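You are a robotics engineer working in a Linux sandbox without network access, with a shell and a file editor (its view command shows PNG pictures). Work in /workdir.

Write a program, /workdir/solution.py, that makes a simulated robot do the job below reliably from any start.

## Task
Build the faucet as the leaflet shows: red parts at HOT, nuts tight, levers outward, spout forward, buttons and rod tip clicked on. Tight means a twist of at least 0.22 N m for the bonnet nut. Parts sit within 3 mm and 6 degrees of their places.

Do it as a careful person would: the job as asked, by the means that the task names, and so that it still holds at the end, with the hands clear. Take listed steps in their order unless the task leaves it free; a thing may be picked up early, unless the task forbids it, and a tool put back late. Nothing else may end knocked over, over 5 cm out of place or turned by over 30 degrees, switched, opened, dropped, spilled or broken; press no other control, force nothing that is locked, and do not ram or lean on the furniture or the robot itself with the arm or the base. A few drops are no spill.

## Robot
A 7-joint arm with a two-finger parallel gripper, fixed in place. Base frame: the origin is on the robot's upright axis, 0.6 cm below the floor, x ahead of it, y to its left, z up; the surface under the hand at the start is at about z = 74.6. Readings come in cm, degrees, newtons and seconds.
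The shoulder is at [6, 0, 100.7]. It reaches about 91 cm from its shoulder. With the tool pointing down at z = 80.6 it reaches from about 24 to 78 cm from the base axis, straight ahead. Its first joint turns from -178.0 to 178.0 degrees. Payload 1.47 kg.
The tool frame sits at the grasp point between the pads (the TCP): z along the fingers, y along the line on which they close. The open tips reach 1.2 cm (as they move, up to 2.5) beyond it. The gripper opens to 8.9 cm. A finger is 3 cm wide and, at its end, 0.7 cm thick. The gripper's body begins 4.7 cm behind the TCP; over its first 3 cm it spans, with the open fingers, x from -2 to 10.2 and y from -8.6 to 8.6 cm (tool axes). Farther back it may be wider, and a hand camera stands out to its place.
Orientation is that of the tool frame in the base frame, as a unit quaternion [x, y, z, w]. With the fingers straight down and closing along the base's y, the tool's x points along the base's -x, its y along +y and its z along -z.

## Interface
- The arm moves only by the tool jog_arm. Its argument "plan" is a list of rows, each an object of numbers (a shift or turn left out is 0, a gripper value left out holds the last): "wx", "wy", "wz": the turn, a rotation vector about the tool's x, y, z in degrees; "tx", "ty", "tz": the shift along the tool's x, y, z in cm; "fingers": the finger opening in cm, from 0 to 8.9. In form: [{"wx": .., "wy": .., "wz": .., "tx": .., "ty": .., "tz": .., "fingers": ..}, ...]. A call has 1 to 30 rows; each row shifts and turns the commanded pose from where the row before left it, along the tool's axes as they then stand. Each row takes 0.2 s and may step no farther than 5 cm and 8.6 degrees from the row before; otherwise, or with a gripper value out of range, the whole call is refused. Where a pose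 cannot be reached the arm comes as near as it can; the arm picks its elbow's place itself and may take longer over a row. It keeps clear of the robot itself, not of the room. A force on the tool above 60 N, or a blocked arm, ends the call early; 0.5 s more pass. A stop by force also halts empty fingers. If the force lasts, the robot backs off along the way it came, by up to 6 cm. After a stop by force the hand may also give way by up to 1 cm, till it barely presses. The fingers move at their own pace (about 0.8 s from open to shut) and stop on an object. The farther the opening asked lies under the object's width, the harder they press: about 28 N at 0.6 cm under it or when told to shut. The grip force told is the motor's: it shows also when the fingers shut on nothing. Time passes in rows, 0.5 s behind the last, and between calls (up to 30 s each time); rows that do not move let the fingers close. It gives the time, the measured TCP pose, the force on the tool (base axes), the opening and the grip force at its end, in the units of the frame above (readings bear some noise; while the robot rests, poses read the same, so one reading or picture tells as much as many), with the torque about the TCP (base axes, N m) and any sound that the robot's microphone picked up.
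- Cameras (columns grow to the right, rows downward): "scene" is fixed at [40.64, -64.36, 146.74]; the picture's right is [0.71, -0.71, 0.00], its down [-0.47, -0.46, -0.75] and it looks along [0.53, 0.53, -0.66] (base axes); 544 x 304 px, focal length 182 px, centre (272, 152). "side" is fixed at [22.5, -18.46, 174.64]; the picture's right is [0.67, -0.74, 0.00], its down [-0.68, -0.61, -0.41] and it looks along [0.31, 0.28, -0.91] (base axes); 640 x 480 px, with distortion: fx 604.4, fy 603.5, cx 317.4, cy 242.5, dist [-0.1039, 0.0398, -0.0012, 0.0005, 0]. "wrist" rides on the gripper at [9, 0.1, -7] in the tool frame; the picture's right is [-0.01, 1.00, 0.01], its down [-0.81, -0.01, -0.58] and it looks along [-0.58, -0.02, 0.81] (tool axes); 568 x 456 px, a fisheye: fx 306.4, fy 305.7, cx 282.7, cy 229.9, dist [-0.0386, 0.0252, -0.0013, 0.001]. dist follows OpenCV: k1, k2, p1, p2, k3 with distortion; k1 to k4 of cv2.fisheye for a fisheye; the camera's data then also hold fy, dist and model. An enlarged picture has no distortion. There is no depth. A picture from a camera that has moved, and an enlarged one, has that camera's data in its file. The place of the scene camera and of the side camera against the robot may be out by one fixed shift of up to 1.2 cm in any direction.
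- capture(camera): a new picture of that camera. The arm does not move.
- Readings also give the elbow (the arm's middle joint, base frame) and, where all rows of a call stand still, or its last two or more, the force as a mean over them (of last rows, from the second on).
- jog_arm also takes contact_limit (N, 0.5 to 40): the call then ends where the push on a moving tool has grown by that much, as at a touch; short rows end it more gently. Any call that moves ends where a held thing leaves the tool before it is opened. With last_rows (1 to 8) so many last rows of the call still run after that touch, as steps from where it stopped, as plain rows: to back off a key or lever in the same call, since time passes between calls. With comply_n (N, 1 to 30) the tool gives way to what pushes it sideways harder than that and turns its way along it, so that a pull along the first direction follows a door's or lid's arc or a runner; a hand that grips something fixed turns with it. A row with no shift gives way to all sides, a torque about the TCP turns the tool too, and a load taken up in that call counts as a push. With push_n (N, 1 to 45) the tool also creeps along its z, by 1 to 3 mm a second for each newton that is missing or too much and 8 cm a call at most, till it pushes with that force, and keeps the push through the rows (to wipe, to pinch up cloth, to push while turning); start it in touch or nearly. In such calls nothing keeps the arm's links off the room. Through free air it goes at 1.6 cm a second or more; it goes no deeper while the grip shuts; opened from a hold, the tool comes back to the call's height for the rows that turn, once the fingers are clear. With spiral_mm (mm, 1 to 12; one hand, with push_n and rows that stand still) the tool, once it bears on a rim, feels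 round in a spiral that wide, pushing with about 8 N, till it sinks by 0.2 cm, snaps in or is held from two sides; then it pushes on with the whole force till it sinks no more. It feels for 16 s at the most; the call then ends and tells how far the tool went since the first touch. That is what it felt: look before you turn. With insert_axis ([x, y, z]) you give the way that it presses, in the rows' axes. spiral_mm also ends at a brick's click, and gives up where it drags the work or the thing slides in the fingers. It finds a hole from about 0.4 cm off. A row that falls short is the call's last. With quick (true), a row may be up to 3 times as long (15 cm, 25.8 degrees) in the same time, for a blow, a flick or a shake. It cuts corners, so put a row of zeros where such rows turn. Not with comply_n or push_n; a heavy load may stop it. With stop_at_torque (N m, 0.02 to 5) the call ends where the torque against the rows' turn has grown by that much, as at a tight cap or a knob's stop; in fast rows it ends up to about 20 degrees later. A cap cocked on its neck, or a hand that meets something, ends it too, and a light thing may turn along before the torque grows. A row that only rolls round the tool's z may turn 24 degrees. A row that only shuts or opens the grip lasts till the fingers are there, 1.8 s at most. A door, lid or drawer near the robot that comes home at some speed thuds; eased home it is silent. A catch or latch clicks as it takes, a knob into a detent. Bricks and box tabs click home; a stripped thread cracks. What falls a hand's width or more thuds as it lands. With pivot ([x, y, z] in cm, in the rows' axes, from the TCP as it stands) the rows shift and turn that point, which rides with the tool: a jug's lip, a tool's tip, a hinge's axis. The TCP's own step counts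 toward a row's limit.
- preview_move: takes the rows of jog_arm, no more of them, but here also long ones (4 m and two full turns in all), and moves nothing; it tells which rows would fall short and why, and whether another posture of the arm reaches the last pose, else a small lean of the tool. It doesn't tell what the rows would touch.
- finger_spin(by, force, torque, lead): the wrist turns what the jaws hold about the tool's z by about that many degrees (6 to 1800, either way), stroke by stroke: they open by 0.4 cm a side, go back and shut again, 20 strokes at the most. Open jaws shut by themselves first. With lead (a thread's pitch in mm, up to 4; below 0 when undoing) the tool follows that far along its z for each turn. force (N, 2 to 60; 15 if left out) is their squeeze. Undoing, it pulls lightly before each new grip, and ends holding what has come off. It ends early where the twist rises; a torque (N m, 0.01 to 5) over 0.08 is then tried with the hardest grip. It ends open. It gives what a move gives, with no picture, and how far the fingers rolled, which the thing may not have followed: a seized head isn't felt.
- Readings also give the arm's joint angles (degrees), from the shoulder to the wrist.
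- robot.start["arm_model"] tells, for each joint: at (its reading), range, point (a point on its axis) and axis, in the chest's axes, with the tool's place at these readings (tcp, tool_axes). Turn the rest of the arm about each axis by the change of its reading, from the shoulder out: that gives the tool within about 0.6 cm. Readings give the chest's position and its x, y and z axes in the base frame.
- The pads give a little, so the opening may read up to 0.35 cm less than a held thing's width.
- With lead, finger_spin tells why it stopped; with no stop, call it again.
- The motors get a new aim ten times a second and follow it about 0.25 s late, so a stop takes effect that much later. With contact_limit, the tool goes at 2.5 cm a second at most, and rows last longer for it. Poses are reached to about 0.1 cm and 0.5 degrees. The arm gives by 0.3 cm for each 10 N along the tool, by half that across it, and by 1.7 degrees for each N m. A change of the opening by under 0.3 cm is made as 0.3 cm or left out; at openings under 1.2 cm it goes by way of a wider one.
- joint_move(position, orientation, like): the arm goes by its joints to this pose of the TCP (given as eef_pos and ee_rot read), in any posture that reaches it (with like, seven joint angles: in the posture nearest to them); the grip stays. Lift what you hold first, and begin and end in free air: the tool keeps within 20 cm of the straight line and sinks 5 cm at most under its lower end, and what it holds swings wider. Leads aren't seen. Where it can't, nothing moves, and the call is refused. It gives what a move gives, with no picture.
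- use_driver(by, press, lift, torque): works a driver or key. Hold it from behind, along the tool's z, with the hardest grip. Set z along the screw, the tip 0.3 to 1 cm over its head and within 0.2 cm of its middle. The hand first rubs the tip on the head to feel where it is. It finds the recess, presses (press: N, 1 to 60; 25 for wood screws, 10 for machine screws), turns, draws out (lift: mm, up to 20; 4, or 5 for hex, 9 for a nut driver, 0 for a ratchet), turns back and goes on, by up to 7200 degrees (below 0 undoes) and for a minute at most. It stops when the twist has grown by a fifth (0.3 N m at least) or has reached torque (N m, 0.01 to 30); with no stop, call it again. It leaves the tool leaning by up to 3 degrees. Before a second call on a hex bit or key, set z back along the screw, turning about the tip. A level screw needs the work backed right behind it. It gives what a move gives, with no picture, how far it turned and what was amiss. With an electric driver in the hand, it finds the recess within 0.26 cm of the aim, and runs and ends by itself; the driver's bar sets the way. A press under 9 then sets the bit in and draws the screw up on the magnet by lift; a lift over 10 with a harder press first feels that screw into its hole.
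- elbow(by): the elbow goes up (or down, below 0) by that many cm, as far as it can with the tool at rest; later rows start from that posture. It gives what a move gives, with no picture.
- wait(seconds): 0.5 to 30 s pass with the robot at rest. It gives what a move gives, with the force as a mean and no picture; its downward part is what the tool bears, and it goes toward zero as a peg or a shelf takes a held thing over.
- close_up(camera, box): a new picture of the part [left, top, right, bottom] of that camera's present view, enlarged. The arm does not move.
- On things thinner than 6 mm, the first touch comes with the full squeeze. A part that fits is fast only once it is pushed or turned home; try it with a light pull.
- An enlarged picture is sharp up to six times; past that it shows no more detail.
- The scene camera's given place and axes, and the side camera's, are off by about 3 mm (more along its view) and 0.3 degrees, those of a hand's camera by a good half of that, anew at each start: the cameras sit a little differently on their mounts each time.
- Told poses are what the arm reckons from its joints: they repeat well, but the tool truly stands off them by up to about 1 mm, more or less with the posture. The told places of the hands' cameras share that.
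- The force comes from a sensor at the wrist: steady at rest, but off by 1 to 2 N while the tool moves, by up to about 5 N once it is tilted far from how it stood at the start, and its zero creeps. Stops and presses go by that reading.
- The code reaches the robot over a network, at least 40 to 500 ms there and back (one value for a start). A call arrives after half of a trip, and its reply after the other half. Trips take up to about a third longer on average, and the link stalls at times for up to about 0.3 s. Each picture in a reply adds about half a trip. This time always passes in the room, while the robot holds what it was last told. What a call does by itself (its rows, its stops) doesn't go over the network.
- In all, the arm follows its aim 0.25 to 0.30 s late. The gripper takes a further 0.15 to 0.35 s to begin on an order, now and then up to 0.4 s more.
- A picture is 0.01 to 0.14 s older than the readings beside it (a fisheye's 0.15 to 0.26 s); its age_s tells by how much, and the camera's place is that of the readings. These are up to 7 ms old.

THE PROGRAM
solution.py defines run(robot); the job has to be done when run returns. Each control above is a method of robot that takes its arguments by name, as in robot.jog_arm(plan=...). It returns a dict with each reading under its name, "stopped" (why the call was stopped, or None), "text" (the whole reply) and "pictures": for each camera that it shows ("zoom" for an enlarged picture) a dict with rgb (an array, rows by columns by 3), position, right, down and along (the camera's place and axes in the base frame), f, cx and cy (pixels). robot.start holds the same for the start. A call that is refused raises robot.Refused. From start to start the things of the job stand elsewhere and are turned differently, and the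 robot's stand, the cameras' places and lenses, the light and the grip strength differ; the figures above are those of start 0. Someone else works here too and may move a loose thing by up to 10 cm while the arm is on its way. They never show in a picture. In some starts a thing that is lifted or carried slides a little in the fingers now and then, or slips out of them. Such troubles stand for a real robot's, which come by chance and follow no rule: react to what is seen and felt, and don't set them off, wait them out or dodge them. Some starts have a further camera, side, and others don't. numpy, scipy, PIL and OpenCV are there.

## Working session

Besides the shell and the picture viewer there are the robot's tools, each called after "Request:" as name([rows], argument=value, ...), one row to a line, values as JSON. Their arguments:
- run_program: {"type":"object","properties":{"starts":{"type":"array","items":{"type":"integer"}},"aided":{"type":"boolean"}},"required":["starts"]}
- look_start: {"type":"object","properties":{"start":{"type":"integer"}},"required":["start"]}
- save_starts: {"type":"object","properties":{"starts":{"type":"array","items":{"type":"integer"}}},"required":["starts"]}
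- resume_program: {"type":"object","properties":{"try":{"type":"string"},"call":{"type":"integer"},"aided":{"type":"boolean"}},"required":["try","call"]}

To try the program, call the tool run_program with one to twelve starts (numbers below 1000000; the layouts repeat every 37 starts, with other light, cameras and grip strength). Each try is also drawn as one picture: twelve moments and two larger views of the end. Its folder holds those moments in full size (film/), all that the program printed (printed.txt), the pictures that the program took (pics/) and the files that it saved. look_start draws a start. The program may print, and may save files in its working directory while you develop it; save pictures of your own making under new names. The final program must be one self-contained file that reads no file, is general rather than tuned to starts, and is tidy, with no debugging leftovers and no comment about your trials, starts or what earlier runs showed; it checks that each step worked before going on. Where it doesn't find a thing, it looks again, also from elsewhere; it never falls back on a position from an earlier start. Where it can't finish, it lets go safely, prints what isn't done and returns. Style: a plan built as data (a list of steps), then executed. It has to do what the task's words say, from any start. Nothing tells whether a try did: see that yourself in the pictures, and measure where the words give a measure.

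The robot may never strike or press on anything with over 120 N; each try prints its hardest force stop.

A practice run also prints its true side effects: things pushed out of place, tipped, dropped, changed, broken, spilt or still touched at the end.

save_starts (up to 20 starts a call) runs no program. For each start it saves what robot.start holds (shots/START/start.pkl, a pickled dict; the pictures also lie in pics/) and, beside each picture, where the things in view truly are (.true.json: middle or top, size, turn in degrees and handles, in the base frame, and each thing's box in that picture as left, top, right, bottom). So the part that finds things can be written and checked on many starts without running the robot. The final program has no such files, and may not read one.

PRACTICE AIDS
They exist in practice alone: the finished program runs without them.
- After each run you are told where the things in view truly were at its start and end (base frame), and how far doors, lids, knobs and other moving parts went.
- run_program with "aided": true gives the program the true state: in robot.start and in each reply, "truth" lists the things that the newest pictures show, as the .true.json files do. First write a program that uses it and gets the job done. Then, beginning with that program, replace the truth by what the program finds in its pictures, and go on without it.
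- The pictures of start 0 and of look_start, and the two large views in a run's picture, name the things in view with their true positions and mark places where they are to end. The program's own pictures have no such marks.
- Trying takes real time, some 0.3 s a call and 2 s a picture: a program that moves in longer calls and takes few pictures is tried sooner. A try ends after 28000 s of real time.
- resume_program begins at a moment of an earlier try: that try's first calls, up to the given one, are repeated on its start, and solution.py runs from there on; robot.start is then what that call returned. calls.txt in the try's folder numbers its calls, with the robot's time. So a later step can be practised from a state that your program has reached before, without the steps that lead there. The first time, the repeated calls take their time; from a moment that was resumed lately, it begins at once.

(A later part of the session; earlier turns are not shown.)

```bash
cd /workdir && cat dev/d_arm.py dev/g_grasp.py
```

```text
# ---------------------------------------------------------------- the arm

class Setback(Exception):
    """Something did not go as planned; the step may be tried again."""


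class Refusal(Setback):
    """The robot refused a call."""


class Impasse(Exception):
    """The job can't be finished."""


def pointing_down(position, yaw, lean=0.0):
    """A tool pose with x (the camera's side) at this heading and the fingers leaning that way."""
    return shift(position) @ turn(yaw * Z) @ turn(-lean * Y) @ turn(180 * X)


def line_of_poses(start, end, step=3.0, swivel=7.0):
    change = turn_of(inverse(start) @ end)
    way = end[:3, 3] - start[:3, 3]
    count = int(np.ceil(max(length(way) / step, length(change) / swivel, 1e-6)))
    return [shift(way * k / count) @ start @ turn(change * k / count) for k in range(1, count + 1)]


class Linkage:
    """The arm's kinematics, with the elbow kept on top."""

    FREE = [0, 1, 3, 4, 5, 6]
    WRIST, REACH = -24.7 * Z, 71.0

    def __init__(self, start):
        model = start["arm_model"]
        chest = pose(np.transpose(start["chest axes"]), start["chest position"])
        self.at, self.limits = np.array(model["at"]), np.array(model["range"]) + [8, -8]
        self.limits[5, 0], self.limits[6] = 6, self.limits[6] + [10, -10]
        self.points = moved(chest, model["point"])
        self.axes = unit(np.array(model["axis"]) @ chest[:3, :3].T)
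        self.tool = chest @ pose(Rotation.from_matrix(np.transpose(model["tool_axes"])).as_matrix(), model["tcp"])
        self.shoulder = self.points[0]

    def bearing(self, point):
        return heading(point - self.shoulder)

    def range_of(self, point):
        return length((point - self.shoulder)[..., :2])

    def raised(self, tool, rise):
        """The pose lifted by so much, and drawn in as far as the arm's reach demands."""
        wrist = moved(tool, self.WRIST) + rise * Z - self.shoulder
        beyond = length(wrist[:2]) - np.sqrt(max((self.REACH - 0.5) ** 2 - wrist[2] ** 2, 0))
        return shift(rise * Z - np.clip(beyond, 0, abs(rise)) * unit(wrist * [1, 1, 0])) @ tool

    def forward(self, angles):
        """The tool's pose and how it changes with each joint (cm and degrees a degree)."""
        chain, points, axes = np.eye(4), [], []
        for point, axis, change in zip(self.points, self.axes, angles - self.at):
            points.append(moved(chain, point))
            axes.append(chain[:3, :3] @ axis)
            joint = turn(axis * change)
            joint[:3, 3] = point - joint[:3, :3] @ point
            chain = chain @ joint
        tool = chain @ self.tool
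        return tool, np.hstack([np.radians(np.cross(axes, tool[:3, 3] - points)), axes]).T

    def solve(self, tool):
        """Joint angles for a tool pose, or None if it is not in easy reach."""
        wrist = moved(tool, self.WRIST)
        if length(wrist - self.shoulder) > self.REACH:
            return None
        bearing = self.bearing(wrist)
        angles = np.array([bearing, 15, 0, 105, 0, 60, 0], float)
        upright = swing(tool[:3, 2], -Z) @ tool
        angles[6] = wrapped(bearing - heading(upright[:3, 0]))
        for _ in range(25):
            here, slopes = self.forward(angles)
            error = np.r_[tool[:3, 3] - here[:3, 3], turn_of(tool @ inverse(here))]
            if length(error) < 0.02:
                angles[6] = wrapped(angles[6])
                within = (angles > self.limits[:, 0]).all() and (angles < self.limits[:, 1]).all()
                return angles if within and angles[3] > 40 else None
            slopes = slopes[:, self.FREE]
            step = np.linalg.solve(slopes.T @ slopes + 1e-4 * np.eye(6), slopes.T @ error)
            angles[self.FREE] += step * min(1, 25 / np.abs(step).max())
        return None


class Arm:
    """The robot's controls, in terms of poses in the base frame."""

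    SIGHT, NOTCH, GIVE = 17, 0.3, 0.06

    def __init__(self, robot):
        self.robot, self.state = robot, robot.start
        self.linkage = Linkage(robot.start)
        self.lens = robot.start["pictures"]["wrist"]
        self.mounts = [inverse(self.tool) @ camera_pose(self.lens)]
        self.mount_error = np.eye(4)
        self.aim = self.tool
        self.clicks = 0
        self.held_width = 0.0

    @property
    def tool(self):
        return pose(Rotation.from_quat(self.state["ee_rot"]).as_matrix(), self.state["eef_pos"])

    @property
    def joints(self):
        return np.array(self.state["joint angles"], float)

    @property
    def opening(self):
        return self.state["grip_width"]

    @property
    def force(self):
        return np.array(self.state.get("mean force", self.state["force"]), float)

    @property
    def mount(self):
        """The camera's told pose in the tool frame, as a mean over the rounded readings."""
        mounts = np.array(self.mounts)
        return pose(Rotation.from_matrix(mounts[:, :3, :3]).mean().as_matrix(), mounts[:, :3, 3].mean(0))

    def call(self, control, aim=None, **arguments):
        """Calls a control that is to leave the tool commanded to the aim. Gives the reply."""
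        try:
            reply = getattr(self.robot, control)(**arguments)
        except self.robot.Refused as refusal:
            raise Refusal(f"{control} was refused: {refusal}") from refusal
        self.state = reply
        self.clicks += any(sound in str(reply.get("heard")) for sound in ("snap", "click"))
        self.aim = self.tool if aim is None or reply["stopped"] else aim
        if "left the tool" in str(reply["stopped"]) or self.held_width and self.opening < self.held_width / 2:
            self.held_width = 0.0
            raise Setback("the part slipped out of the fingers")
        return reply

    def slide(self, goal, step=3.0, opening=None, settle=0, **options):
        """Moves the tool along a straight line. Gives the reason for an early stop, or None."""
        poses = [self.aim, *line_of_poses(self.aim, goal, step), *[goal] * settle]
        changes = [inverse(before) @ after for before, after in zip(poses, poses[1:])]
        rows = [dict(zip(("tx", "ty", "tz", "wx", "wy", "wz"), np.r_[c[:3, 3], turn_of(c)].tolist())) for c in changes]
        if opening is not None:
            rows[0]["fingers"] = float(np.clip(opening, 0, WIDEST))
        for first in range(0, len(rows), 30):
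            plan = rows[first:first + 30]
            stopped = self.call("jog_arm", poses[first + len(plan)], plan=plan, **options)["stopped"]
            if stopped:
                return stopped
        return None

    def move(self, goal, **options):
        """A slide that nothing should stop."""
        stopped = self.slide(goal, **options)
        if stopped:
            raise Setback(f"the arm was stopped ({stopped})")

    def feel(self, goal, limit=5.0, **options):
        """A slow slide that ends at a touch."""
        return self.slide(goal, 0.5, contact_limit=limit, **options)

    def trim(self, goal):
        """Takes out the small error that the joints leave at a goal."""
        for _ in range(3):
            error = goal[:3, 3] - self.tool[:3, 3]
            if length(error) > 0.06:
                self.move(shift(np.clip(0.8 * error, -0.2, 0.2)) @ self.aim)

    def sink(self, goal, limit, idle):
        """Lowers the tool in small steps to the goal, or till it pushes with the limit or a click is heard.

        It gives way to forces from the side; idle is the force that is read in free air.
        """
        clicks = self.clicks
        for _ in range(int((self.tool[2, 3] - goal[2, 3]) / self.NOTCH + limit / 3) + 2):
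            error, force = goal[:3, 3] - self.tool[:3, 3], self.force - idle
            if error[2] > -0.06 or force[2] > limit:
                break
            if self.clicks > clicks:
                limit = 0
            aside = 0.6 * (error + self.GIVE * force)
            if self.slide(shift([*aside[:2], max(error[2], -self.NOTCH)]) @ self.aim):
                break

    def relax(self, idle):
        """Yields to the force on the tool till next to none is left."""
        for _ in range(8):
            force, bend = self.force - idle, self.tool[:3, 3] - self.aim[:3, 3]
            if length(force) > 2.0:
                way = 0.6 * bend if length(bend) > 0.3 else self.GIVE * force * [0.4, 0.4, 0.7]
                self.move(shift(way) @ self.aim, step=0.6)

    def grip(self, opening):
        self.held_width = 0.0
        self.call("jog_arm", self.aim, plan=[{"fingers": float(np.clip(opening, 0, WIDEST))}])

    def rest(self):
        """Stands still for a moment. Gives the force on the tool."""
        self.call("jog_arm", self.aim, plan=[{}, {}])
        return self.force

    def legs_to(self, angles, longest):
        """Joint angles on the way from the present ones to these, about so many degrees apart."""
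        if angles is None:
            raise Setback("the arm can't get there")
        count = int(np.abs((angles - self.joints) * [1, 2, 1, 2, 1, 1, 0.4]).max() / longest) + 1
        return np.linspace(self.joints, angles, count + 1)

    def travel(self, goal, lack, opening=None):
        """Goes up, across by the joints, and down; lack(tool) tells by how much a pose is too low."""
        linkage, extra = self.linkage, 0.0
        for _ in range(6):
            start, end = (linkage.raised(tool, max(lack(tool), 0) + extra) for tool in (self.aim, goal))
            first, last = linkage.solve(start), linkage.solve(end)
            if first is None or last is None:
                break
            worst = max(lack(linkage.forward(angles)[0]) for angles in np.linspace(first, last, 16))
            if worst < 1.0:
                break
            extra += worst
        self.move(start, opening=opening)
        for angles in self.legs_to(last, 45)[1:]:
            self.swing_to(linkage.forward(angles)[0], angles)
        self.come_down(goal)

    def carry(self, goal, lack):
        """Goes to the goal gently, in short legs, and no higher than it has to."""
        linkage = self.linkage
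        way = self.legs_to(linkage.solve(linkage.raised(goal, max(lack(goal), 0))), 6)
        for before, after in zip(way, way[1:]):
            tools = [linkage.forward(angles)[0] for angles in np.linspace(before, after, 4)]
            height = max(tool[2, 3] + lack(tool) for tool in tools)
            if height > self.aim[2, 3] + 0.5:
                self.move(linkage.raised(self.aim, height - self.aim[2, 3]), step=1.5)
            self.swing_to(linkage.raised(tools[-1], height - tools[-1][2, 3]), after)
        self.come_down(goal)

    def swing_to(self, tool, like):
        try:
            stopped = self.call("joint_move", tool, position=tool[:3, 3].tolist(), like=like.tolist(),
                                orientation=Rotation.from_matrix(tool[:3, :3]).as_quat().tolist())["stopped"]
        except Refusal as refusal:
            trace("note", refusal)
            stopped = self.slide(tool)
        if stopped:
            raise Setback(f"the arm was stopped ({stopped})")

    def come_down(self, goal):
        if length((goal - self.aim)[:3, 3]) > 0.5 and self.feel(goal, 7.0):
            raise Setback("the hand met something on its way down")

    def viewpoint(self, spot, distance, swivel=0.0, slants=(0, -10, 10, -20, 20, 30, -30, 40)):
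        """A pose in reach from which the camera looks down on the spot, as little aslant as it can."""
        target = moved(self.mount, [0, 0, 0]) + distance * moved(turn(-self.SIGHT * Y), Z)
        for yaw in self.linkage.bearing(spot) + swivel * np.array([1, 0.5, 0]):
            for slant in slants:
                tool = pointing_down(spot, yaw, self.SIGHT + slant) @ shift(-target)
                if self.linkage.range_of(tool[:3, 3]) > 25 and self.linkage.solve(tool) is not None:
                    return tool
        raise Setback("the camera can't be brought there")

    def fisheye(self, points):
        """The pixels of points in the wrist camera's own picture."""
        p = moved(inverse(self.tool @ self.mount @ self.mount_error), points)
        angle = np.arctan2(length(p[:, :2]), p[:, 2])
        bent = angle * np.polyval([*self.lens["dist"][::-1], 1], angle ** 2)
        return unit(p[:, :2]) * bent[:, None] * [self.lens["f"], self.lens["fy"]] + [self.lens["cx"], self.lens["cy"]]

    def look(self, points, margin):
        """An enlarged picture of the points, with a margin round them, once the arm is at rest."""
        self.rest()
        around = np.reshape(points, (-1, 1, 3)) + margin * unit(lattice(*[(-1, 0, 1)] * 3))
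        uv = self.fisheye(around.reshape(-1, 3))
        size = np.array(self.lens["rgb"].shape[1::-1])
        low = np.clip(uv.min(0), 0, size - 40)
        return self.enlarge([*low, *np.clip(uv.max(0), low + 40, size)])

    def enlarge(self, box):
        picture = self.robot.close_up(camera="wrist", box=[float(edge) for edge in box])["pictures"]["zoom"]
        self.mounts.append(inverse(self.tool) @ camera_pose(picture))
        return View(picture, self.mount_error, camera_pose(picture) @ inverse(self.mount), self.opening)


# ---------------------------------------------------------------- choosing a grasp

Stance = namedtuple("Stance", "cost frame opening blockers")
Move = namedtuple("Move", "cost grasp start goal")
NO_STANCE = Stance(np.inf, None, 0.0, [])
APPROACH = 4.5


class Surroundings:
    """What the hand and a thing that it holds may run into. Loose parts can be cleared away, unless kept."""

    TOUCH, ROOMY, BLOCKER = 0.1, 0.7, 12.0

    def __init__(self, linkage, bench, thing, kept=()):
        self.linkage, self.level, self.balked, self.body = linkage, bench.level, bench.balked, thing.kind.body
        self.things = [other for other in bench.fixed + bench.loose if other is not thing]
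        self.movable = np.array([t in bench.loose and t not in kept and bool(t.kind.grasps) for t in self.things])
        clouds = [self.shaft(other) for other in self.things]
        self.points = np.vstack(clouds)
        self.owners = np.repeat(np.arange(len(clouds)), [len(cloud) for cloud in clouds])
        self._stances = {}

    def shaft(self, thing):
        """Points on a thing and under its overhangs."""
        skin = thing.skin
        if thing.kind.body not in (SPOUT, HANDLE):
            return skin
        under = np.vstack([skin[k::7] - k * Z for k in range(1, 9)])
        return np.vstack([skin, under[under[:, 2] > self.level]])

    def above(self, frame):
        """Which of the movable things overhang the thing in this pose."""
        middle = moved(frame, self.body.middle)
        near = self.movable[self.owners] & (self.points[:, 2] > middle[2])
        apart, _ = cKDTree(moved(frame, self.body.skin)[:, :2]).query(self.points[near, :2], distance_upper_bound=0.18)
        return np.bincount(self.owners[near][np.isfinite(apart)], minlength=len(self.things)) > 3

    def stance(self, frame, grasp):
        """What it costs to have the hand in this grasp on the thing in this pose."""
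        tool = frame @ grasp.frame
        heights = moved(tool, box_corners(hand_boxes(grasp.width)))[:, 2] - self.level
        headroom = heights[8 * FINGER_BOXES:].min()
        if heights.min() < min(0.19, grasp.width / 8) or headroom < 1.2:
            return NO_STANCE
        points = moved(inverse(tool), self.points)
        x, y, z = points.T
        near = (z < 3.3) & (np.abs(y) < 10) & (np.abs(x) < np.where(z < -1, 14, 2.3))
        points, owners, own = points[near], self.owners[near], moved(inverse(grasp.frame), self.body.skin[::3])
        best = NO_STANCE
        for play in (0.25, 0.5, 0.8):
            opening = grasp.width + 2 * play
            gaps = np.full(len(self.things), self.ROOMY)
            np.minimum.at(gaps, owners, hand_gaps(points, opening, grasp.width))
            cleared = self.movable & (gaps < self.TOUCH)
            if gaps[~cleared].min() < self.TOUCH:
                break
            least = min(gaps[~cleared].min(), hand_gaps(own, opening, opening).min())
            cost = 4 * ramp(least, self.ROOMY, self.TOUCH) ** 2 + self.BLOCKER * cleared.sum() + 0.8 - play
            if least >= self.TOUCH and cost < best.cost:
                best = Stance(cost, frame, opening, [self.things[k] for k in np.flatnonzero(cleared)])
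        angles = None if best is NO_STANCE else self.linkage.solve(shift(3.5 * Z) @ tool)
        if angles is None or self.linkage.solve(tool @ shift(-(APPROACH + 1) * Z)) is None:
            return NO_STANCE
        balks = sum(length((tool - other)[:3, 3]) < 2 and length(turn_of(inverse(other) @ tool)) < 25
                    for other in self.balked)
        awkward = (angles[6] / 200) ** 2 + 6 * abs(tool[2, 1]) + 5 * ramp(headroom, 4, 1.2)
        return best._replace(cost=best.cost + awkward + balks ** 2)

    def best_stance(self, frames, grasp):
        key = np.array([*frames, grasp.frame]).tobytes()
        if key not in self._stances:
            self._stances[key] = min((self.stance(frame, grasp) for frame in frames), key=lambda stance: stance.cost)
        return self._stances[key]

    def best_move(self, grasps, starts, goals):
        """The cheapest way to take the thing from one of the starts to one of the goals, or None."""
        best = Move(np.inf, None, None, None)
        for grasp in grasps:
            if grasp.cost + 1.5 > best.cost:
                break
            start = self.best_stance(starts, grasp)
            if grasp.cost + start.cost < best.cost:
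                goal = self.best_stance(goals, grasp)
                if grasp.cost + goal.cost + start.cost < best.cost:
                    best = Move(grasp.cost + goal.cost + start.cost, grasp, start, goal)
        return best if best.grasp else None

    def blockers(self, move):
        """The things that have to be cleared away for a move."""
        overhanging = np.flatnonzero(self.above(move.start.frame) | self.above(move.goal.frame))
        return [self.things[k] for k in overhanging] + move.start.blockers + move.goal.blockers
```

```bash
cd /workdir && cat dev/f_bench.py dev/x3.py dev/x2.py dev/x5.py
```

```text
# ---------------------------------------------------------------- the kinds of things

# frame: the tool's pose in the thing's frame; firm: whether it is good enough to fit the thing.
Grasp = namedtuple("Grasp", "frame width cost firm")


def both_ways(*values):
    return [sign * value for value in values for sign in (1, -1)]


def pinches(centre, depth, width, spins=(0,), leans=(0, *both_ways(15, 30, 45)), offsets=(0, *both_ways(0.6, 1.1)),
            cost=0.0, at=np.eye(4), firm=True):
    """Grasps that close across a thing's z axis, with the fingertips so deep past a centre."""
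    return [Grasp(at @ pointing_down(centre, spin, lean) @ shift([offset, 0, depth - fingertip(width)]), width,
                  cost + abs(abs(lean) - abs(leans[0])) / 20 + 2 * offset ** 2, firm)
            for spin in spins for lean in leans for offset in offsets]


def side_pinches(centre, depth, width, spins=(0,), firm=True):
    """Grasps for a thing that has fallen over."""
    leans = (*both_ways(90, 75, 60, 45, 105, 120, 135, 150), 180)
    return pinches(centre, depth, width, spins, leans, (0, *both_ways(0.6, 1.2)), 5.0, firm=firm)


class Kind:
    """A sort of thing: its shape, its telling colours and the least score that finds it.

    ups are the directions of its frame that point up as it is laid out, and falls those that may
    do so once it has fallen over. A lathed thing is the same all round its z axis.
    """

    def __init__(self, name, body, marks=(), least=0.0, grasps=(), count=1, lathed=True, ups=(Z,), falls=()):
        self.name, self.body, self.marks, self.least = name, body, marks, least
        self.grasps = sorted(filter(self.shuts_on, grasps), key=lambda grasp: grasp.cost)
        self.firm_grasps = [grasp for grasp in self.grasps if grasp.firm]
        self.count, self.lathed, self.ups, self.sides = count, lathed, unit(ups), unit([*ups, *falls])

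    def shuts_on(self, grasp):
        """Whether no wider part of the thing keeps the fingers from the grasp."""
        opening = grasp.width + 0.2
        return hand_gaps(moved(inverse(grasp.frame), self.body.skin[::3]), opening, opening).min() > 0

    def rests(self, up):
        """Its poses on a level surface with this side up, all round, with its middle over the origin."""
        tilt = turn(180 * X) if up[2] < -0.99 else swing(up, Z)
        skin = moved(tilt, self.body.skin)
        anchor = skin[length((skin - skin.mean(0))[:, :2]).argmin()]
        count = 1 if self.lathed and abs(up[2]) > 0.99 else int(np.clip(8 * self.body.radius, 16, 60))
        return [turn(360 * k / count * Z) @ shift([-anchor[0], -anchor[1], -skin[:, 2].min()]) @ tilt
                for k in range(count)]

    def alike(self, frame):
        """The poses in which it lies just as in this one."""
        return [frame @ turn(spin * Z) for spin in (range(0, 360, 15) if self.lathed else [0])]


def hoop(radius, z):
    return circle(6) * radius + z * Z


PLATE_GRASPS = [grasp for y in (0, *both_ways(2.5, 5, 6.3)) for grasp in
                pinches([0.71, y, 1.0], 0.6, 5.8, (90, -90), (0, 10, -10), [0], abs(y) / 2)]
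HANDLE_GRASPS = (pinches(3.0 * Z, 0.9, 4.3, (0, 180), offsets=[0])
                 + pinches(3.0 * Z, 0.9, 4.3, both_ways(35, 145), offsets=[0], cost=0.5)
                 + pinches([3.6, 0, 5.1], 0.7, 1.4, (0, 180), offsets=[0], cost=7, firm=False)
                 + side_pinches(2.6 * Z, 0.9, 4.3, both_ways(102, 78)))
SPOUT_GRASPS = (pinches(6.8 * Z, 0.65, 1.9, (90, -90), both_ways(52, 44, 60, 68), both_ways(0.8))
                + pinches(5.9 * Z, 0.65, 1.9, (90, -90), both_ways(90, 75, 105, 120, 135), (0, *both_ways(0.8)))
                + pinches([-4, 0, 11.16], 0.9, 1.9, (0, 180), [0], [0], firm=False))
for station in (25, 55, 85, 115, 145):
    on_bend = shift([-4, 0, 7.16]) @ turn(-station * Y)
    SPOUT_GRASPS += pinches(3.8 * X, 0.65, 2.3, (90, -90), both_ways(90), [0], station / 40, on_bend, station < 130)
    SPOUT_GRASPS += pinches(3.95 * X, 0.5, 2.0, (90, -90), both_ways(62, 118, 48, 132), (1, -1), 3, on_bend, False)
CARTRIDGE_GRASPS = (pinches(2.6 * Z, 0.45, 1.46) + side_pinches(2.5 * Z, 0.55, 1.46) + side_pinches(2.4 * Z, 0.3, 1.46)
                    + pinches(1.8 * Z, 0.7, 2.3, cost=0.5, firm=False) + side_pinches(1.8 * Z, 0.5, 2.3, firm=False))
BUTTON_GRASPS = pinches(1.05 * Z, 0.3, 1.9) + side_pinches(1.15 * Z, 0.6, 1.9) + side_pinches(1.05 * Z, 0.3, 1.9)

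KINDS = {kind.name: kind for kind in [
    Kind("block", BLOCK, [("warm", lattice(ticks(9, 4.5), (-2.2, 2.2), [1.2]))], 0.27, lathed=False),
    Kind("cover plate", PLATE, [], 0.3, PLATE_GRASPS, lathed=False),
    Kind("handle", HANDLE, [], 0.26, HANDLE_GRASPS, 2, lathed=False, falls=[(-0.21, 1, 0), (-0.21, -1, 0), -Z]),
    Kind("spout", SPOUT, [], 0.2, SPOUT_GRASPS, lathed=False, ups=[(0.035, 1, -0.06), (0.035, -1, -0.06)]),
    Kind("nut", NUT, [("brass", hoop(1.25, 1.5))], 0.25,
         pinches(0.9 * Z, 0.5, 3.36) + side_pinches(0.8 * Z, 0.5, 3.36), 2, falls=[X, -Z]),
    Kind("ring", RING, [("pale", hoop(1.4, 0.85))], 0.22,
         pinches(0.5 * Z, 0.3, 3.32) + side_pinches(0.45 * Z, 0.5, 3.32), falls=[X]),
    *[Kind(f"{colour} cartridge", CARTRIDGE, [(colour, hoop(0.8, 1.9)), ("brass", hoop(0.1, 4.7))], 0.16,
           CARTRIDGE_GRASPS, falls=[X + 0.27 * Z, X - 0.27 * Z]) for colour in ("red", "blue")],
    *[Kind(f"{colour} button", BUTTON, [(colour, hoop(0.45, 1.3))], 0.25, BUTTON_GRASPS, falls=[X, -Z])
      for colour in ("red", "blue")],
    Kind("seat", SEAT, [("dark", hoop(0.35, 1.1))], 0.3,
         pinches(1.05 * Z, 0.3, 1.5) + side_pinches(1.05 * Z, 0.5, 1.5), 2, falls=[X]),
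    Kind("rod tip", ROD_TIP, [("steel", hoop(0.25, 1.7))], 0.22,
         pinches(0.9 * Z, 0.5, 1.6) + side_pinches(0.8 * Z, 0.5, 1.6) + side_pinches(0.4 * Z, 0.25, 1.6),
         falls=[X, -Z]),
    Kind("rod", ROD, [], 0.22, pinches(6.4 * Z, 0.7, 0.6) + side_pinches(6.4 * Z, 0.21, 0.6), falls=[X]),
]}
# Large things are looked for first; the kinds of one group may be taken for each other.
RIVALS = [list(KINDS.values())[a:b] for a, b in ((0, 1), (1, 2), (2, 3), (3, 4), (4, 10), (10, 13))]


class Thing:
    def __init__(self, kind, frame):
        self.kind, self.frame, self.score = kind, frame, 0.0

    @property
    def skin(self):
        return moved(self.frame, self.kind.body.skin)

    @property
    def middle(self):
        return moved(self.frame, self.kind.body.middle)

    @property
    def side(self):
        """Which of its kind's sides is up."""
        x, y, z = self.frame[2, :3]
        return np.argmax(self.kind.sides @ ([np.hypot(x, y), 0, z] if self.kind.lathed else [x, y, z]))

    @property
    def play(self):
        """Whether it may lie a little tilted, and whether its turn about the upright shows."""
        body, lying = self.kind.body, abs(self.frame[2, 2]) < 0.9
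        return body is PLATE or lying and body in (CARTRIDGE, HANDLE, SPOUT), lying or not self.kind.lathed

    def matches(self, other):
        """Whether the other one is this thing, lying as it does."""
        return (self.kind is other.kind and length(self.middle - other.middle) < 0.7
                and self.frame[:3, 2] @ other.frame[:3, 2] > 0.9)

    def cover(self, views):
        """Keeps other things from being found in or behind this one."""
        points = self.skin[self.kind.body.skin[:, 2] > 1.3] if self.kind.body is BLOCK else self.skin
        for view in views:
            view.cover(points, max(0.25, self.kind.body.gap))

    def settle(self, views):
        """Moves the pose of this resting thing to where it best fits the views."""
        body, frame, middle = self.kind.body, self.frame, self.middle
        views = facing(views, middle)
        tilt, swivel = np.multiply(self.play, [4.0, 15 / body.radius])
        shifts = lattice(ticks(0.45, 0.15), ticks(0.45, 0.15), ticks(0.1 * tilt, 0.4))
        for step in [swivel * Z] + ([tilt * X, tilt * Y, swivel * Z] if tilt else []):
            frames = [nudged(frame, np.r_[0, 0, 0, k * step], middle) for k in ticks(2 * step.any(), 1)]
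            frame = best_fit(views, body, frames, shifts, 0.15)
        spread = [0.3, 0.3, 0.03 + 0.1 * tilt, tilt, tilt, swivel]
        self.frame, _ = refine(views, body, frame, spread, 0.15 + 0.03 * tilt)
        return self

    def rate(self, views):
        """Scores how well its edges and colours fit the views."""
        views, here = facing(views, self.middle), np.zeros((1, 3))
        self.score = (scan(views, self.kind.body, self.frame, here, 0.1)
                      * colour_match(views, self.kind.marks, self.frame, here) ** 0.5)[0]
        return self.score


def facing(views, point, most=4):
    """The views that show a point best."""
    showing = [view for view in views if view.frames(point, -view.scale(point))]
    return sorted(showing, key=lambda view: np.abs(view.pixels(point) / view.size - 0.5).max())[:most]


# ---------------------------------------------------------------- the table

class Bench:
    """What is known of the table and of the things on it."""

    CELL, HALF = 0.4, 76.0

    def __init__(self, faucet):
        self.faucet, self.level = faucet, faucet[2, 3] - DECK
        steps = ticks(self.HALF, self.CELL)
        self.cells = (lattice(steps, steps, [-DECK]) + faucet[:3, 3]).reshape(len(steps), -1, 3)
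        self.posts = Thing(Kind("posts", POSTS, lathed=False), faucet)
        self.fixed, self.loose = [Thing(Kind("stone", STONE), faucet), self.posts], []
        self.table = None
        self.last_seen = {}     # for each kind, where a thing of it went missing
        self.upset = set()      # the kinds of which a thing may have fallen over
        self.doubted = []       # the things that the fingers did not find where they seemed to be
        self.balked = []        # the tool poses in which taking hold went wrong

    def index(self, points):
        steps = np.rint((points[..., :2] - self.cells[0, 0, :2]) / self.CELL).astype(int).clip(0, len(self.cells) - 1)
        return steps[..., 0], steps[..., 1]

    def depth_in(self, region):
        """How far each cell lies inside a region."""
        return self.CELL * cv2.distanceTransform(np.uint8(region), cv2.DIST_L2, 5)

    def around(self, point, radius):
        return length((self.cells - point)[..., :2]) < radius

    def largest(self, region, neck):
        """The largest piece of a region, without what is narrower than the neck."""
        _, labels = cv2.connectedComponents(np.uint8(self.depth_in(region) > neck / 2))
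        return self.depth_in(labels != 1 + np.bincount(labels.ravel(), minlength=2)[1:].argmax()) <= neck / 2

    def heights(self):
        """For each cell, how high over the table the things there stand."""
        points = np.vstack([thing.skin for thing in self.fixed + self.loose])
        grid = np.zeros(self.cells.shape[:2], np.float32)
        np.maximum.at(grid, self.index(points), points[:, 2] - self.level)
        return grid

    def all_of(self, kind):
        return [thing for thing in self.loose if thing.kind is kind]

    def missing(self, kind):
        return sum(thing.kind is kind for thing in self.fixed + self.loose) < kind.count

    def chart(self, views):
        """Finds the free part of the table top, and the leaflet, by the table's colour."""
        near = moved(self.faucet, circle(60) * 17 - DECK * Z)
        colour = np.median(np.vstack([v.sample(v.chroma, near)[v.shows(near)] for v in views]), 0)
        alike = 0.035 + 0.25 * length(colour)
        bare = np.any([v.sample(length(v.chroma - colour) < alike, self.cells) for v in views], 0)
        bare = self.largest(cv2.medianBlur(np.uint8(bare), 5), 5)
        seen = np.any([v.frames(self.cells) for v in views], 0)
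        hull = cv2.convexHull(cv2.findNonZero(np.uint8(bare)))
        self.table = cv2.fillConvexPoly(np.zeros(bare.shape, np.uint8), hull, 1) > 0
        local = moved(inverse(self.faucet), self.cells)
        sheet = self.largest(self.table & seen & ~bare & (local[..., 0] > 14), 11)
        if sheet.sum() * self.CELL ** 2 > 150:
            self.add_leaflet(local[(self.depth_in(~sheet) < 4) & ~bare & (self.depth_in(~bare) < 0.7)])

    def add_leaflet(self, border):
        """Stands the leaflet on the straight front edge among these points of the faucet's frame."""
        def edge_at(yaw):
            points = moved(turn(-yaw * Z), border)
            beside = np.abs(points[:, :1] - points[:, 0]) < 0.45
            return points[beside[beside.sum(1).argmax()]]

        yaw = max(ticks(30, 0.5), key=lambda angle: len(edge_at(angle)))
        low, high = edge_at(yaw).min(0), edge_at(yaw).max(0)
        frame = self.faucet @ turn(yaw * Z) @ shift([low[0], (low[1] + high[1]) / 2, -DECK])
        self.fixed.append(Thing(Kind("leaflet", leaflet_body(high[1] - low[1])), frame))
        behind, aside, _ = np.moveaxis(moved(inverse(frame), self.cells), -1, 0)
        self.table &= (behind < 0) | (np.abs(aside) - (high[1] - low[1]) / 2 > 0.4 * behind)

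    def grounded(self, points):
        """The points, set down on the table, the block, the deck or the cover plate."""
        points = np.column_stack([points[:, :2], np.full(len(points), self.level)])
        for thing in self.fixed + self.loose:
            if thing.kind.body in (STONE, BLOCK, PLATE):
                slab, frame = thing.kind.body.solids[0]
                points[slab.contains(moved(inverse(thing.frame @ frame), points + 0.5 * Z)), 2] += slab.height
        return points

    def busy(self, views, region):
        """The cells of a region over which, at some height, the views agree in showing edges."""
        layers = self.cells[region] + np.array([0.8, 2.4, 4.0, 5.5])[:, None, None] * Z
        shown, edgy = 0, 0
        for view in views:
            seen = view.uncovered(layers)
            near = view.sample(view.from_edges, layers) * view.depth(layers) < 1.1 * view.f
            shown, edgy = shown + seen, edgy + (seen & near)
        grid = np.zeros(region.shape, bool)
        grid[region] = ((edgy > 0) & (edgy >= 0.75 * shown)).any(0)
        return grid

    def guesses(self, views, kind, up, busy, region):
        """The likeliest poses in a region of a kind with one side up."""
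        body, scored = kind.body, []
        stride = 2 if body.radius > 4 else 1
        spots = self.grounded(self.cells[::stride, ::stride][(busy & region)[::stride, ::stride]])
        for rest in kind.rests(up):
            footprint = moved(rest, body.skin[::len(body.skin) // 24])
            shifts = spots[busy[self.index(spots[:, None] + footprint)].mean(1) > 0.85]
            patches = np.round(shifts[:, :2] / 8) @ [1, 1000]
            for patch in np.unique(patches):
                group = shifts[patches == patch]
                centre = group.mean(0)
                frame, near = shift(centre) @ rest, facing(views, centre)
                scores = (scan(near, body, frame, group - centre, 0.55 * stride * self.CELL)
                          * colour_match(near, kind.marks, frame, group - centre) ** 0.5)
                scored += [(scores[k], shift(group[k]) @ rest)
                           for k in np.flatnonzero(scores > max(0.17, 0.6 * scores.max()))]
        kept = []
        for _, frame in sorted(scored, key=lambda guess: -guess[0]):
            if len(kept) < kind.count + 2 and all(body.apart(frame, other) > 1.5 for other in kept):
                kept.append(frame)
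        return kept

    def accept(self, views, things):
        """Takes those of these rival things as found that fit the views best, and well enough."""
        things = [thing for thing in things if sum(map(thing.matches, self.doubted)) < 2]
        while True:
            things = [t for t in things if self.missing(t.kind) and t.rate(views) > t.kind.least]
            if not things:
                return
            things.sort(key=lambda thing: thing.score)
            self.loose.append(things.pop())
            self.loose[-1].cover(views)

    def update(self, views, region):
        """Checks the known things of a region against new views, and looks there for the missing ones."""
        due = [t for t in self.loose if region[self.index(t.middle)]
               and max(view.shows(t.skin[::9]).mean() for view in views) > 0.7]
        self.loose = [thing for thing in self.loose if thing not in due]
        for thing in self.fixed + self.loose:
            thing.cover(views)
        for rivals in RIVALS:
            self.accept(views, [t.settle(views) for t in due if t.kind in rivals and t.kind not in self.upset])
        inner, busy = region & (self.depth_in(self.table) > 0.8), self.table & (self.depth_in(~region) < 11)
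        for rivals in RIVALS:
            wanted = [kind for kind in rivals if self.missing(kind)]
            if wanted:
                busy = self.busy(views, busy)
                found = [Thing(kind, frame) for kind in wanted for up in (kind.sides if kind in self.upset else kind.ups)
                         for frame in self.guesses(views, kind, up, busy, inner)]
                self.accept(views, [t.settle(views) for t in found + due if t.kind in wanted and t not in self.loose])
        self.last_seen.update({thing.kind: thing.middle for thing in due if thing not in self.loose})


def trace(what,*a):
    out=what
    if what=='sighted': th,fr,sh,hid=a; out+=f' {th.kind.name} d{fr[:3,3]-th.frame[:3,3]} {sh:.2f} {"HID" if hid else ""}'
    if what=='hold': h,k,s,sl,ss=a; out+=f' kept{k[:3,3]-h[:3,3]}{turn_of(k@inverse(h)).round(1)} {s:.2f} slid{sl[:3,3]-h[:3,3]}{turn_of(sl@inverse(h)).round(1)} {ss:.2f}'
    if what=='take': th,m,b=a; out+=f' {th.kind.name} sc{th.score:.2f} s{th.side} @{moved(inverse(ST["F"]),th.middle).round(1)} cost {m.grasp.cost:.1f}+{m.start.cost:.1f}+{m.goal.cost:.1f} lean{angle_between(m.grasp.frame[:3,2],-Z):.0f} to{moved(inverse(ST["F"]),m.goal.frame[:3,3]).round()} {[x.kind.name for x in b]}'
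    if what=='host': th,fr,sh=a; out+=f' {th.kind.name} d{fr[:3,3]-th.frame[:3,3]} {sh:.2f}'
    if what in('sunk','spiral'): f,l,idle=a; out+=f' left {l:.2f} at{(inverse(ST["F"])@f.arm.tool@f.in_hand)[:3,3]} F{(f.arm.force-idle).round(0)}'
    if what=='inspect': f,st,th,sh,c=a; e=inverse(f.place_of(st))@th.frame; out+=f' d{e[:3,3]}{turn_of(e).round(1)} {sh:.2f} col{c:.2f}'
    if what=='spin': f,r=a; out+=f' {r.get("fingers rolled")} {r["stopped"]} z{f.height_of(f.arm.tool):.2f} '+str({k:v for k,v in r.items() if k not in STD})
    if what=='twist': out+=f' {a[0]:.2f}'
    if what=='pressed': f,idle=a; out+=f' tip z{f.height_of(f.arm.tool)-fingertip(0):.2f} F{(f.arm.force-idle).round(0)} clicks{f.arm.clicks} bend{(f.arm.tool-f.arm.aim)[:3,3]}'
    if what=='note': out=' '.join(map(str,a))
    open('trace.txt','a').write(f'[{len(LOG)}|{NC[0]}] {out}\n')
STD={'stopped','text','time_s','eef_pos','ee_rot','force','torque','grip_width','grasp_force','joint angles','elbow',"joints allow a turn about the tool's z of",'chest position','chest axes','pictures','truth','mean force','fingers rolled','strokes'}
NEG=True; ST={}; NC=[0]
_call=Arm.call
def _c(self,control,aim=None,**k):
    NC[0]+=1; b=(self.force,(self.tool-self.aim)[:3,3]); old=self.state
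    try: return _call(self,control,aim,**k)
    finally:
        r=self.state
        if r is not old and (r['stopped'] or r.get('heard')): trace('note','  !',control,(r['stopped'] or '')[:60],r.get('heard',''),np.array(r['force']),'w',r['grip_width'],'before',*b,'at',moved(inverse(ST.get('F',np.eye(4))),self.tool[:3,3]).round())
Arm.call=_c
_e2=Arm.enlarge
def _e(self,box): NC[0]+=1; return _e2(self,box)
Arm.enlarge=_e
import builtins
def print(*a): 'TEST' in a[0] or builtins.print(*a); trace('note','PRINT',*a)
RESUME=None; LAST=99; DROP=0
def snapshot(f):
    b=f.bench; a=f.arm
    return dict(t=a.state['time_s'],leaf=[(t.frame,t.kind.body.solids[0][0].core[1]*2) for t in b.fixed if t.kind.name=='leaflet'],fitted={k:(t.kind.name,t.frame.copy()) for k,t in f.fitted.items()},loose=[(t.kind.name,t.frame.copy()) for t in b.loose],table=np.packbits(b.table),mount=a.mount,aim=a.aim.copy(),upset=[k.name for k in b.upset])
_pick=Handler.pick; DROPPED=set()
def _p(self,thing,move):
    _pick(self,thing,move); a=self.arm
    rng=np.random.default_rng(int(a.state['time_s']*10))
    if TAG[0] not in DROPPED:
        DROPPED.add(TAG[0])
        if rng.random()<DROP:
            a.move(a.linkage.raised(a.aim,7)); d=unit((self.bench.faucet[:3,3]+8*self.bench.faucet[:3,0]-a.tool[:3,3])*[1,1,0])
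            try: a.slide(shift(8*d)@a.aim,step=rng.uniform(2.5,4.5),opening=a.opening+2,settle=3)
            except Setback: pass
            a.move(a.linkage.raised(a.aim,3)); a.grip(0); raise Setback('TEST DROP')
Handler.pick=_p
def run(robot):
  t0=time.time(); first=1
  try:
    if RESUME:
        now=robot.start if 'eef_pos' in robot.start else robot.wait(seconds=.5); _,R,first,extra=min(RESUME,key=lambda r:abs(r[0]-now['time_s'])); exec(extra,globals()); ST.update(R); S=R['snaps'][first]
        class Stub: start=R['start']
        arm=Arm(Stub); arm.robot=robot; arm.state=now; arm.aim=arm.tool; arm.mounts=[S['mount']]*50; arm.mount_error=R['fix']
        f=Fitter(arm); f.hot=R['hot']; b=f.bench=Bench(R['F']); n=len(b.cells); b.table=np.unpackbits(S['table'])[:n*n].reshape(n,n)>0; b.upset={KINDS[k] for k in S['upset']}
        f.fitted={t:Thing(KINDS[k],fr) for t,(k,fr) in S['fitted'].items()}; f.finished=set(f.fitted)
        b.fixed+=[Thing(Kind('leaflet',leaflet_body(w)),fr) for fr,w in S['leaf']]+list(f.fitted.values()); b.loose=[Thing(KINDS[k],fr) for k,fr in S['loose']]
    else:
        ST['start']={**robot.start,'pictures':{'wrist':{**robot.start['pictures']['wrist'],'rgb':np.zeros((456,568,1),'uint8')}}}; ST['snaps']={}
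        arm=Arm(robot); f=Fitter(arm); TAG[0]='survey'; f.look_over(); F=f.bench.faucet; ST.update(F=F,hot=f.hot,fix=arm.mount_error)
        trace('note','faucet',F[:3,3],heading(F[:3,0]),f.hot,' '.join(f'{t.kind.name[:7]} {t.score:.2f}' for t in f.bench.loose))
    for k,st in list(enumerate(PLAN))[first:LAST]:
        part=st.arguments[0]; TAG[0]=st.title; arm.rest(); trace('note','=====',k,part.title if k<16 else 'final',arm.state['time_s'],round(time.time()-t0),round(time.process_time())); ST['snaps'][k]=snapshot(f)
        if NEG and k<16: f.inspect(part)
        f.fit(part)
    arm.rest(); ST['snaps'][k+1]=snapshot(f); f.stand_clear(); print('done')
  except (Setback,Impasse) as e: print('FAILED',e); f.stand_clear()
  finally: pickle.dump(LOG,open('log.pkl','wb')); pickle.dump(ST,open('info.pkl','wb'))
import pickle,time
np.set_printoptions(precision=2,suppress=True,linewidth=170)
LOG=[]; TAG=['']
_enl=Arm.enlarge
def _enlarge(self,box):
    v=_enl(self,box)
    LOG.append((TAG[0],dict(rgb=cv2.imencode('.jpg',v.rgb,[1,97])[1],position=v.told[:3,3],right=v.told[:3,0],down=v.told[:3,1],along=v.told[:3,2],f=v.f,cx=v.centre[0]+.5,cy=v.centre[1]+.5),v.tool[:3,3],v.tool[:3,:3],v.opening,None)); return v
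Arm.enlarge=_enlarge
NEG=False
```

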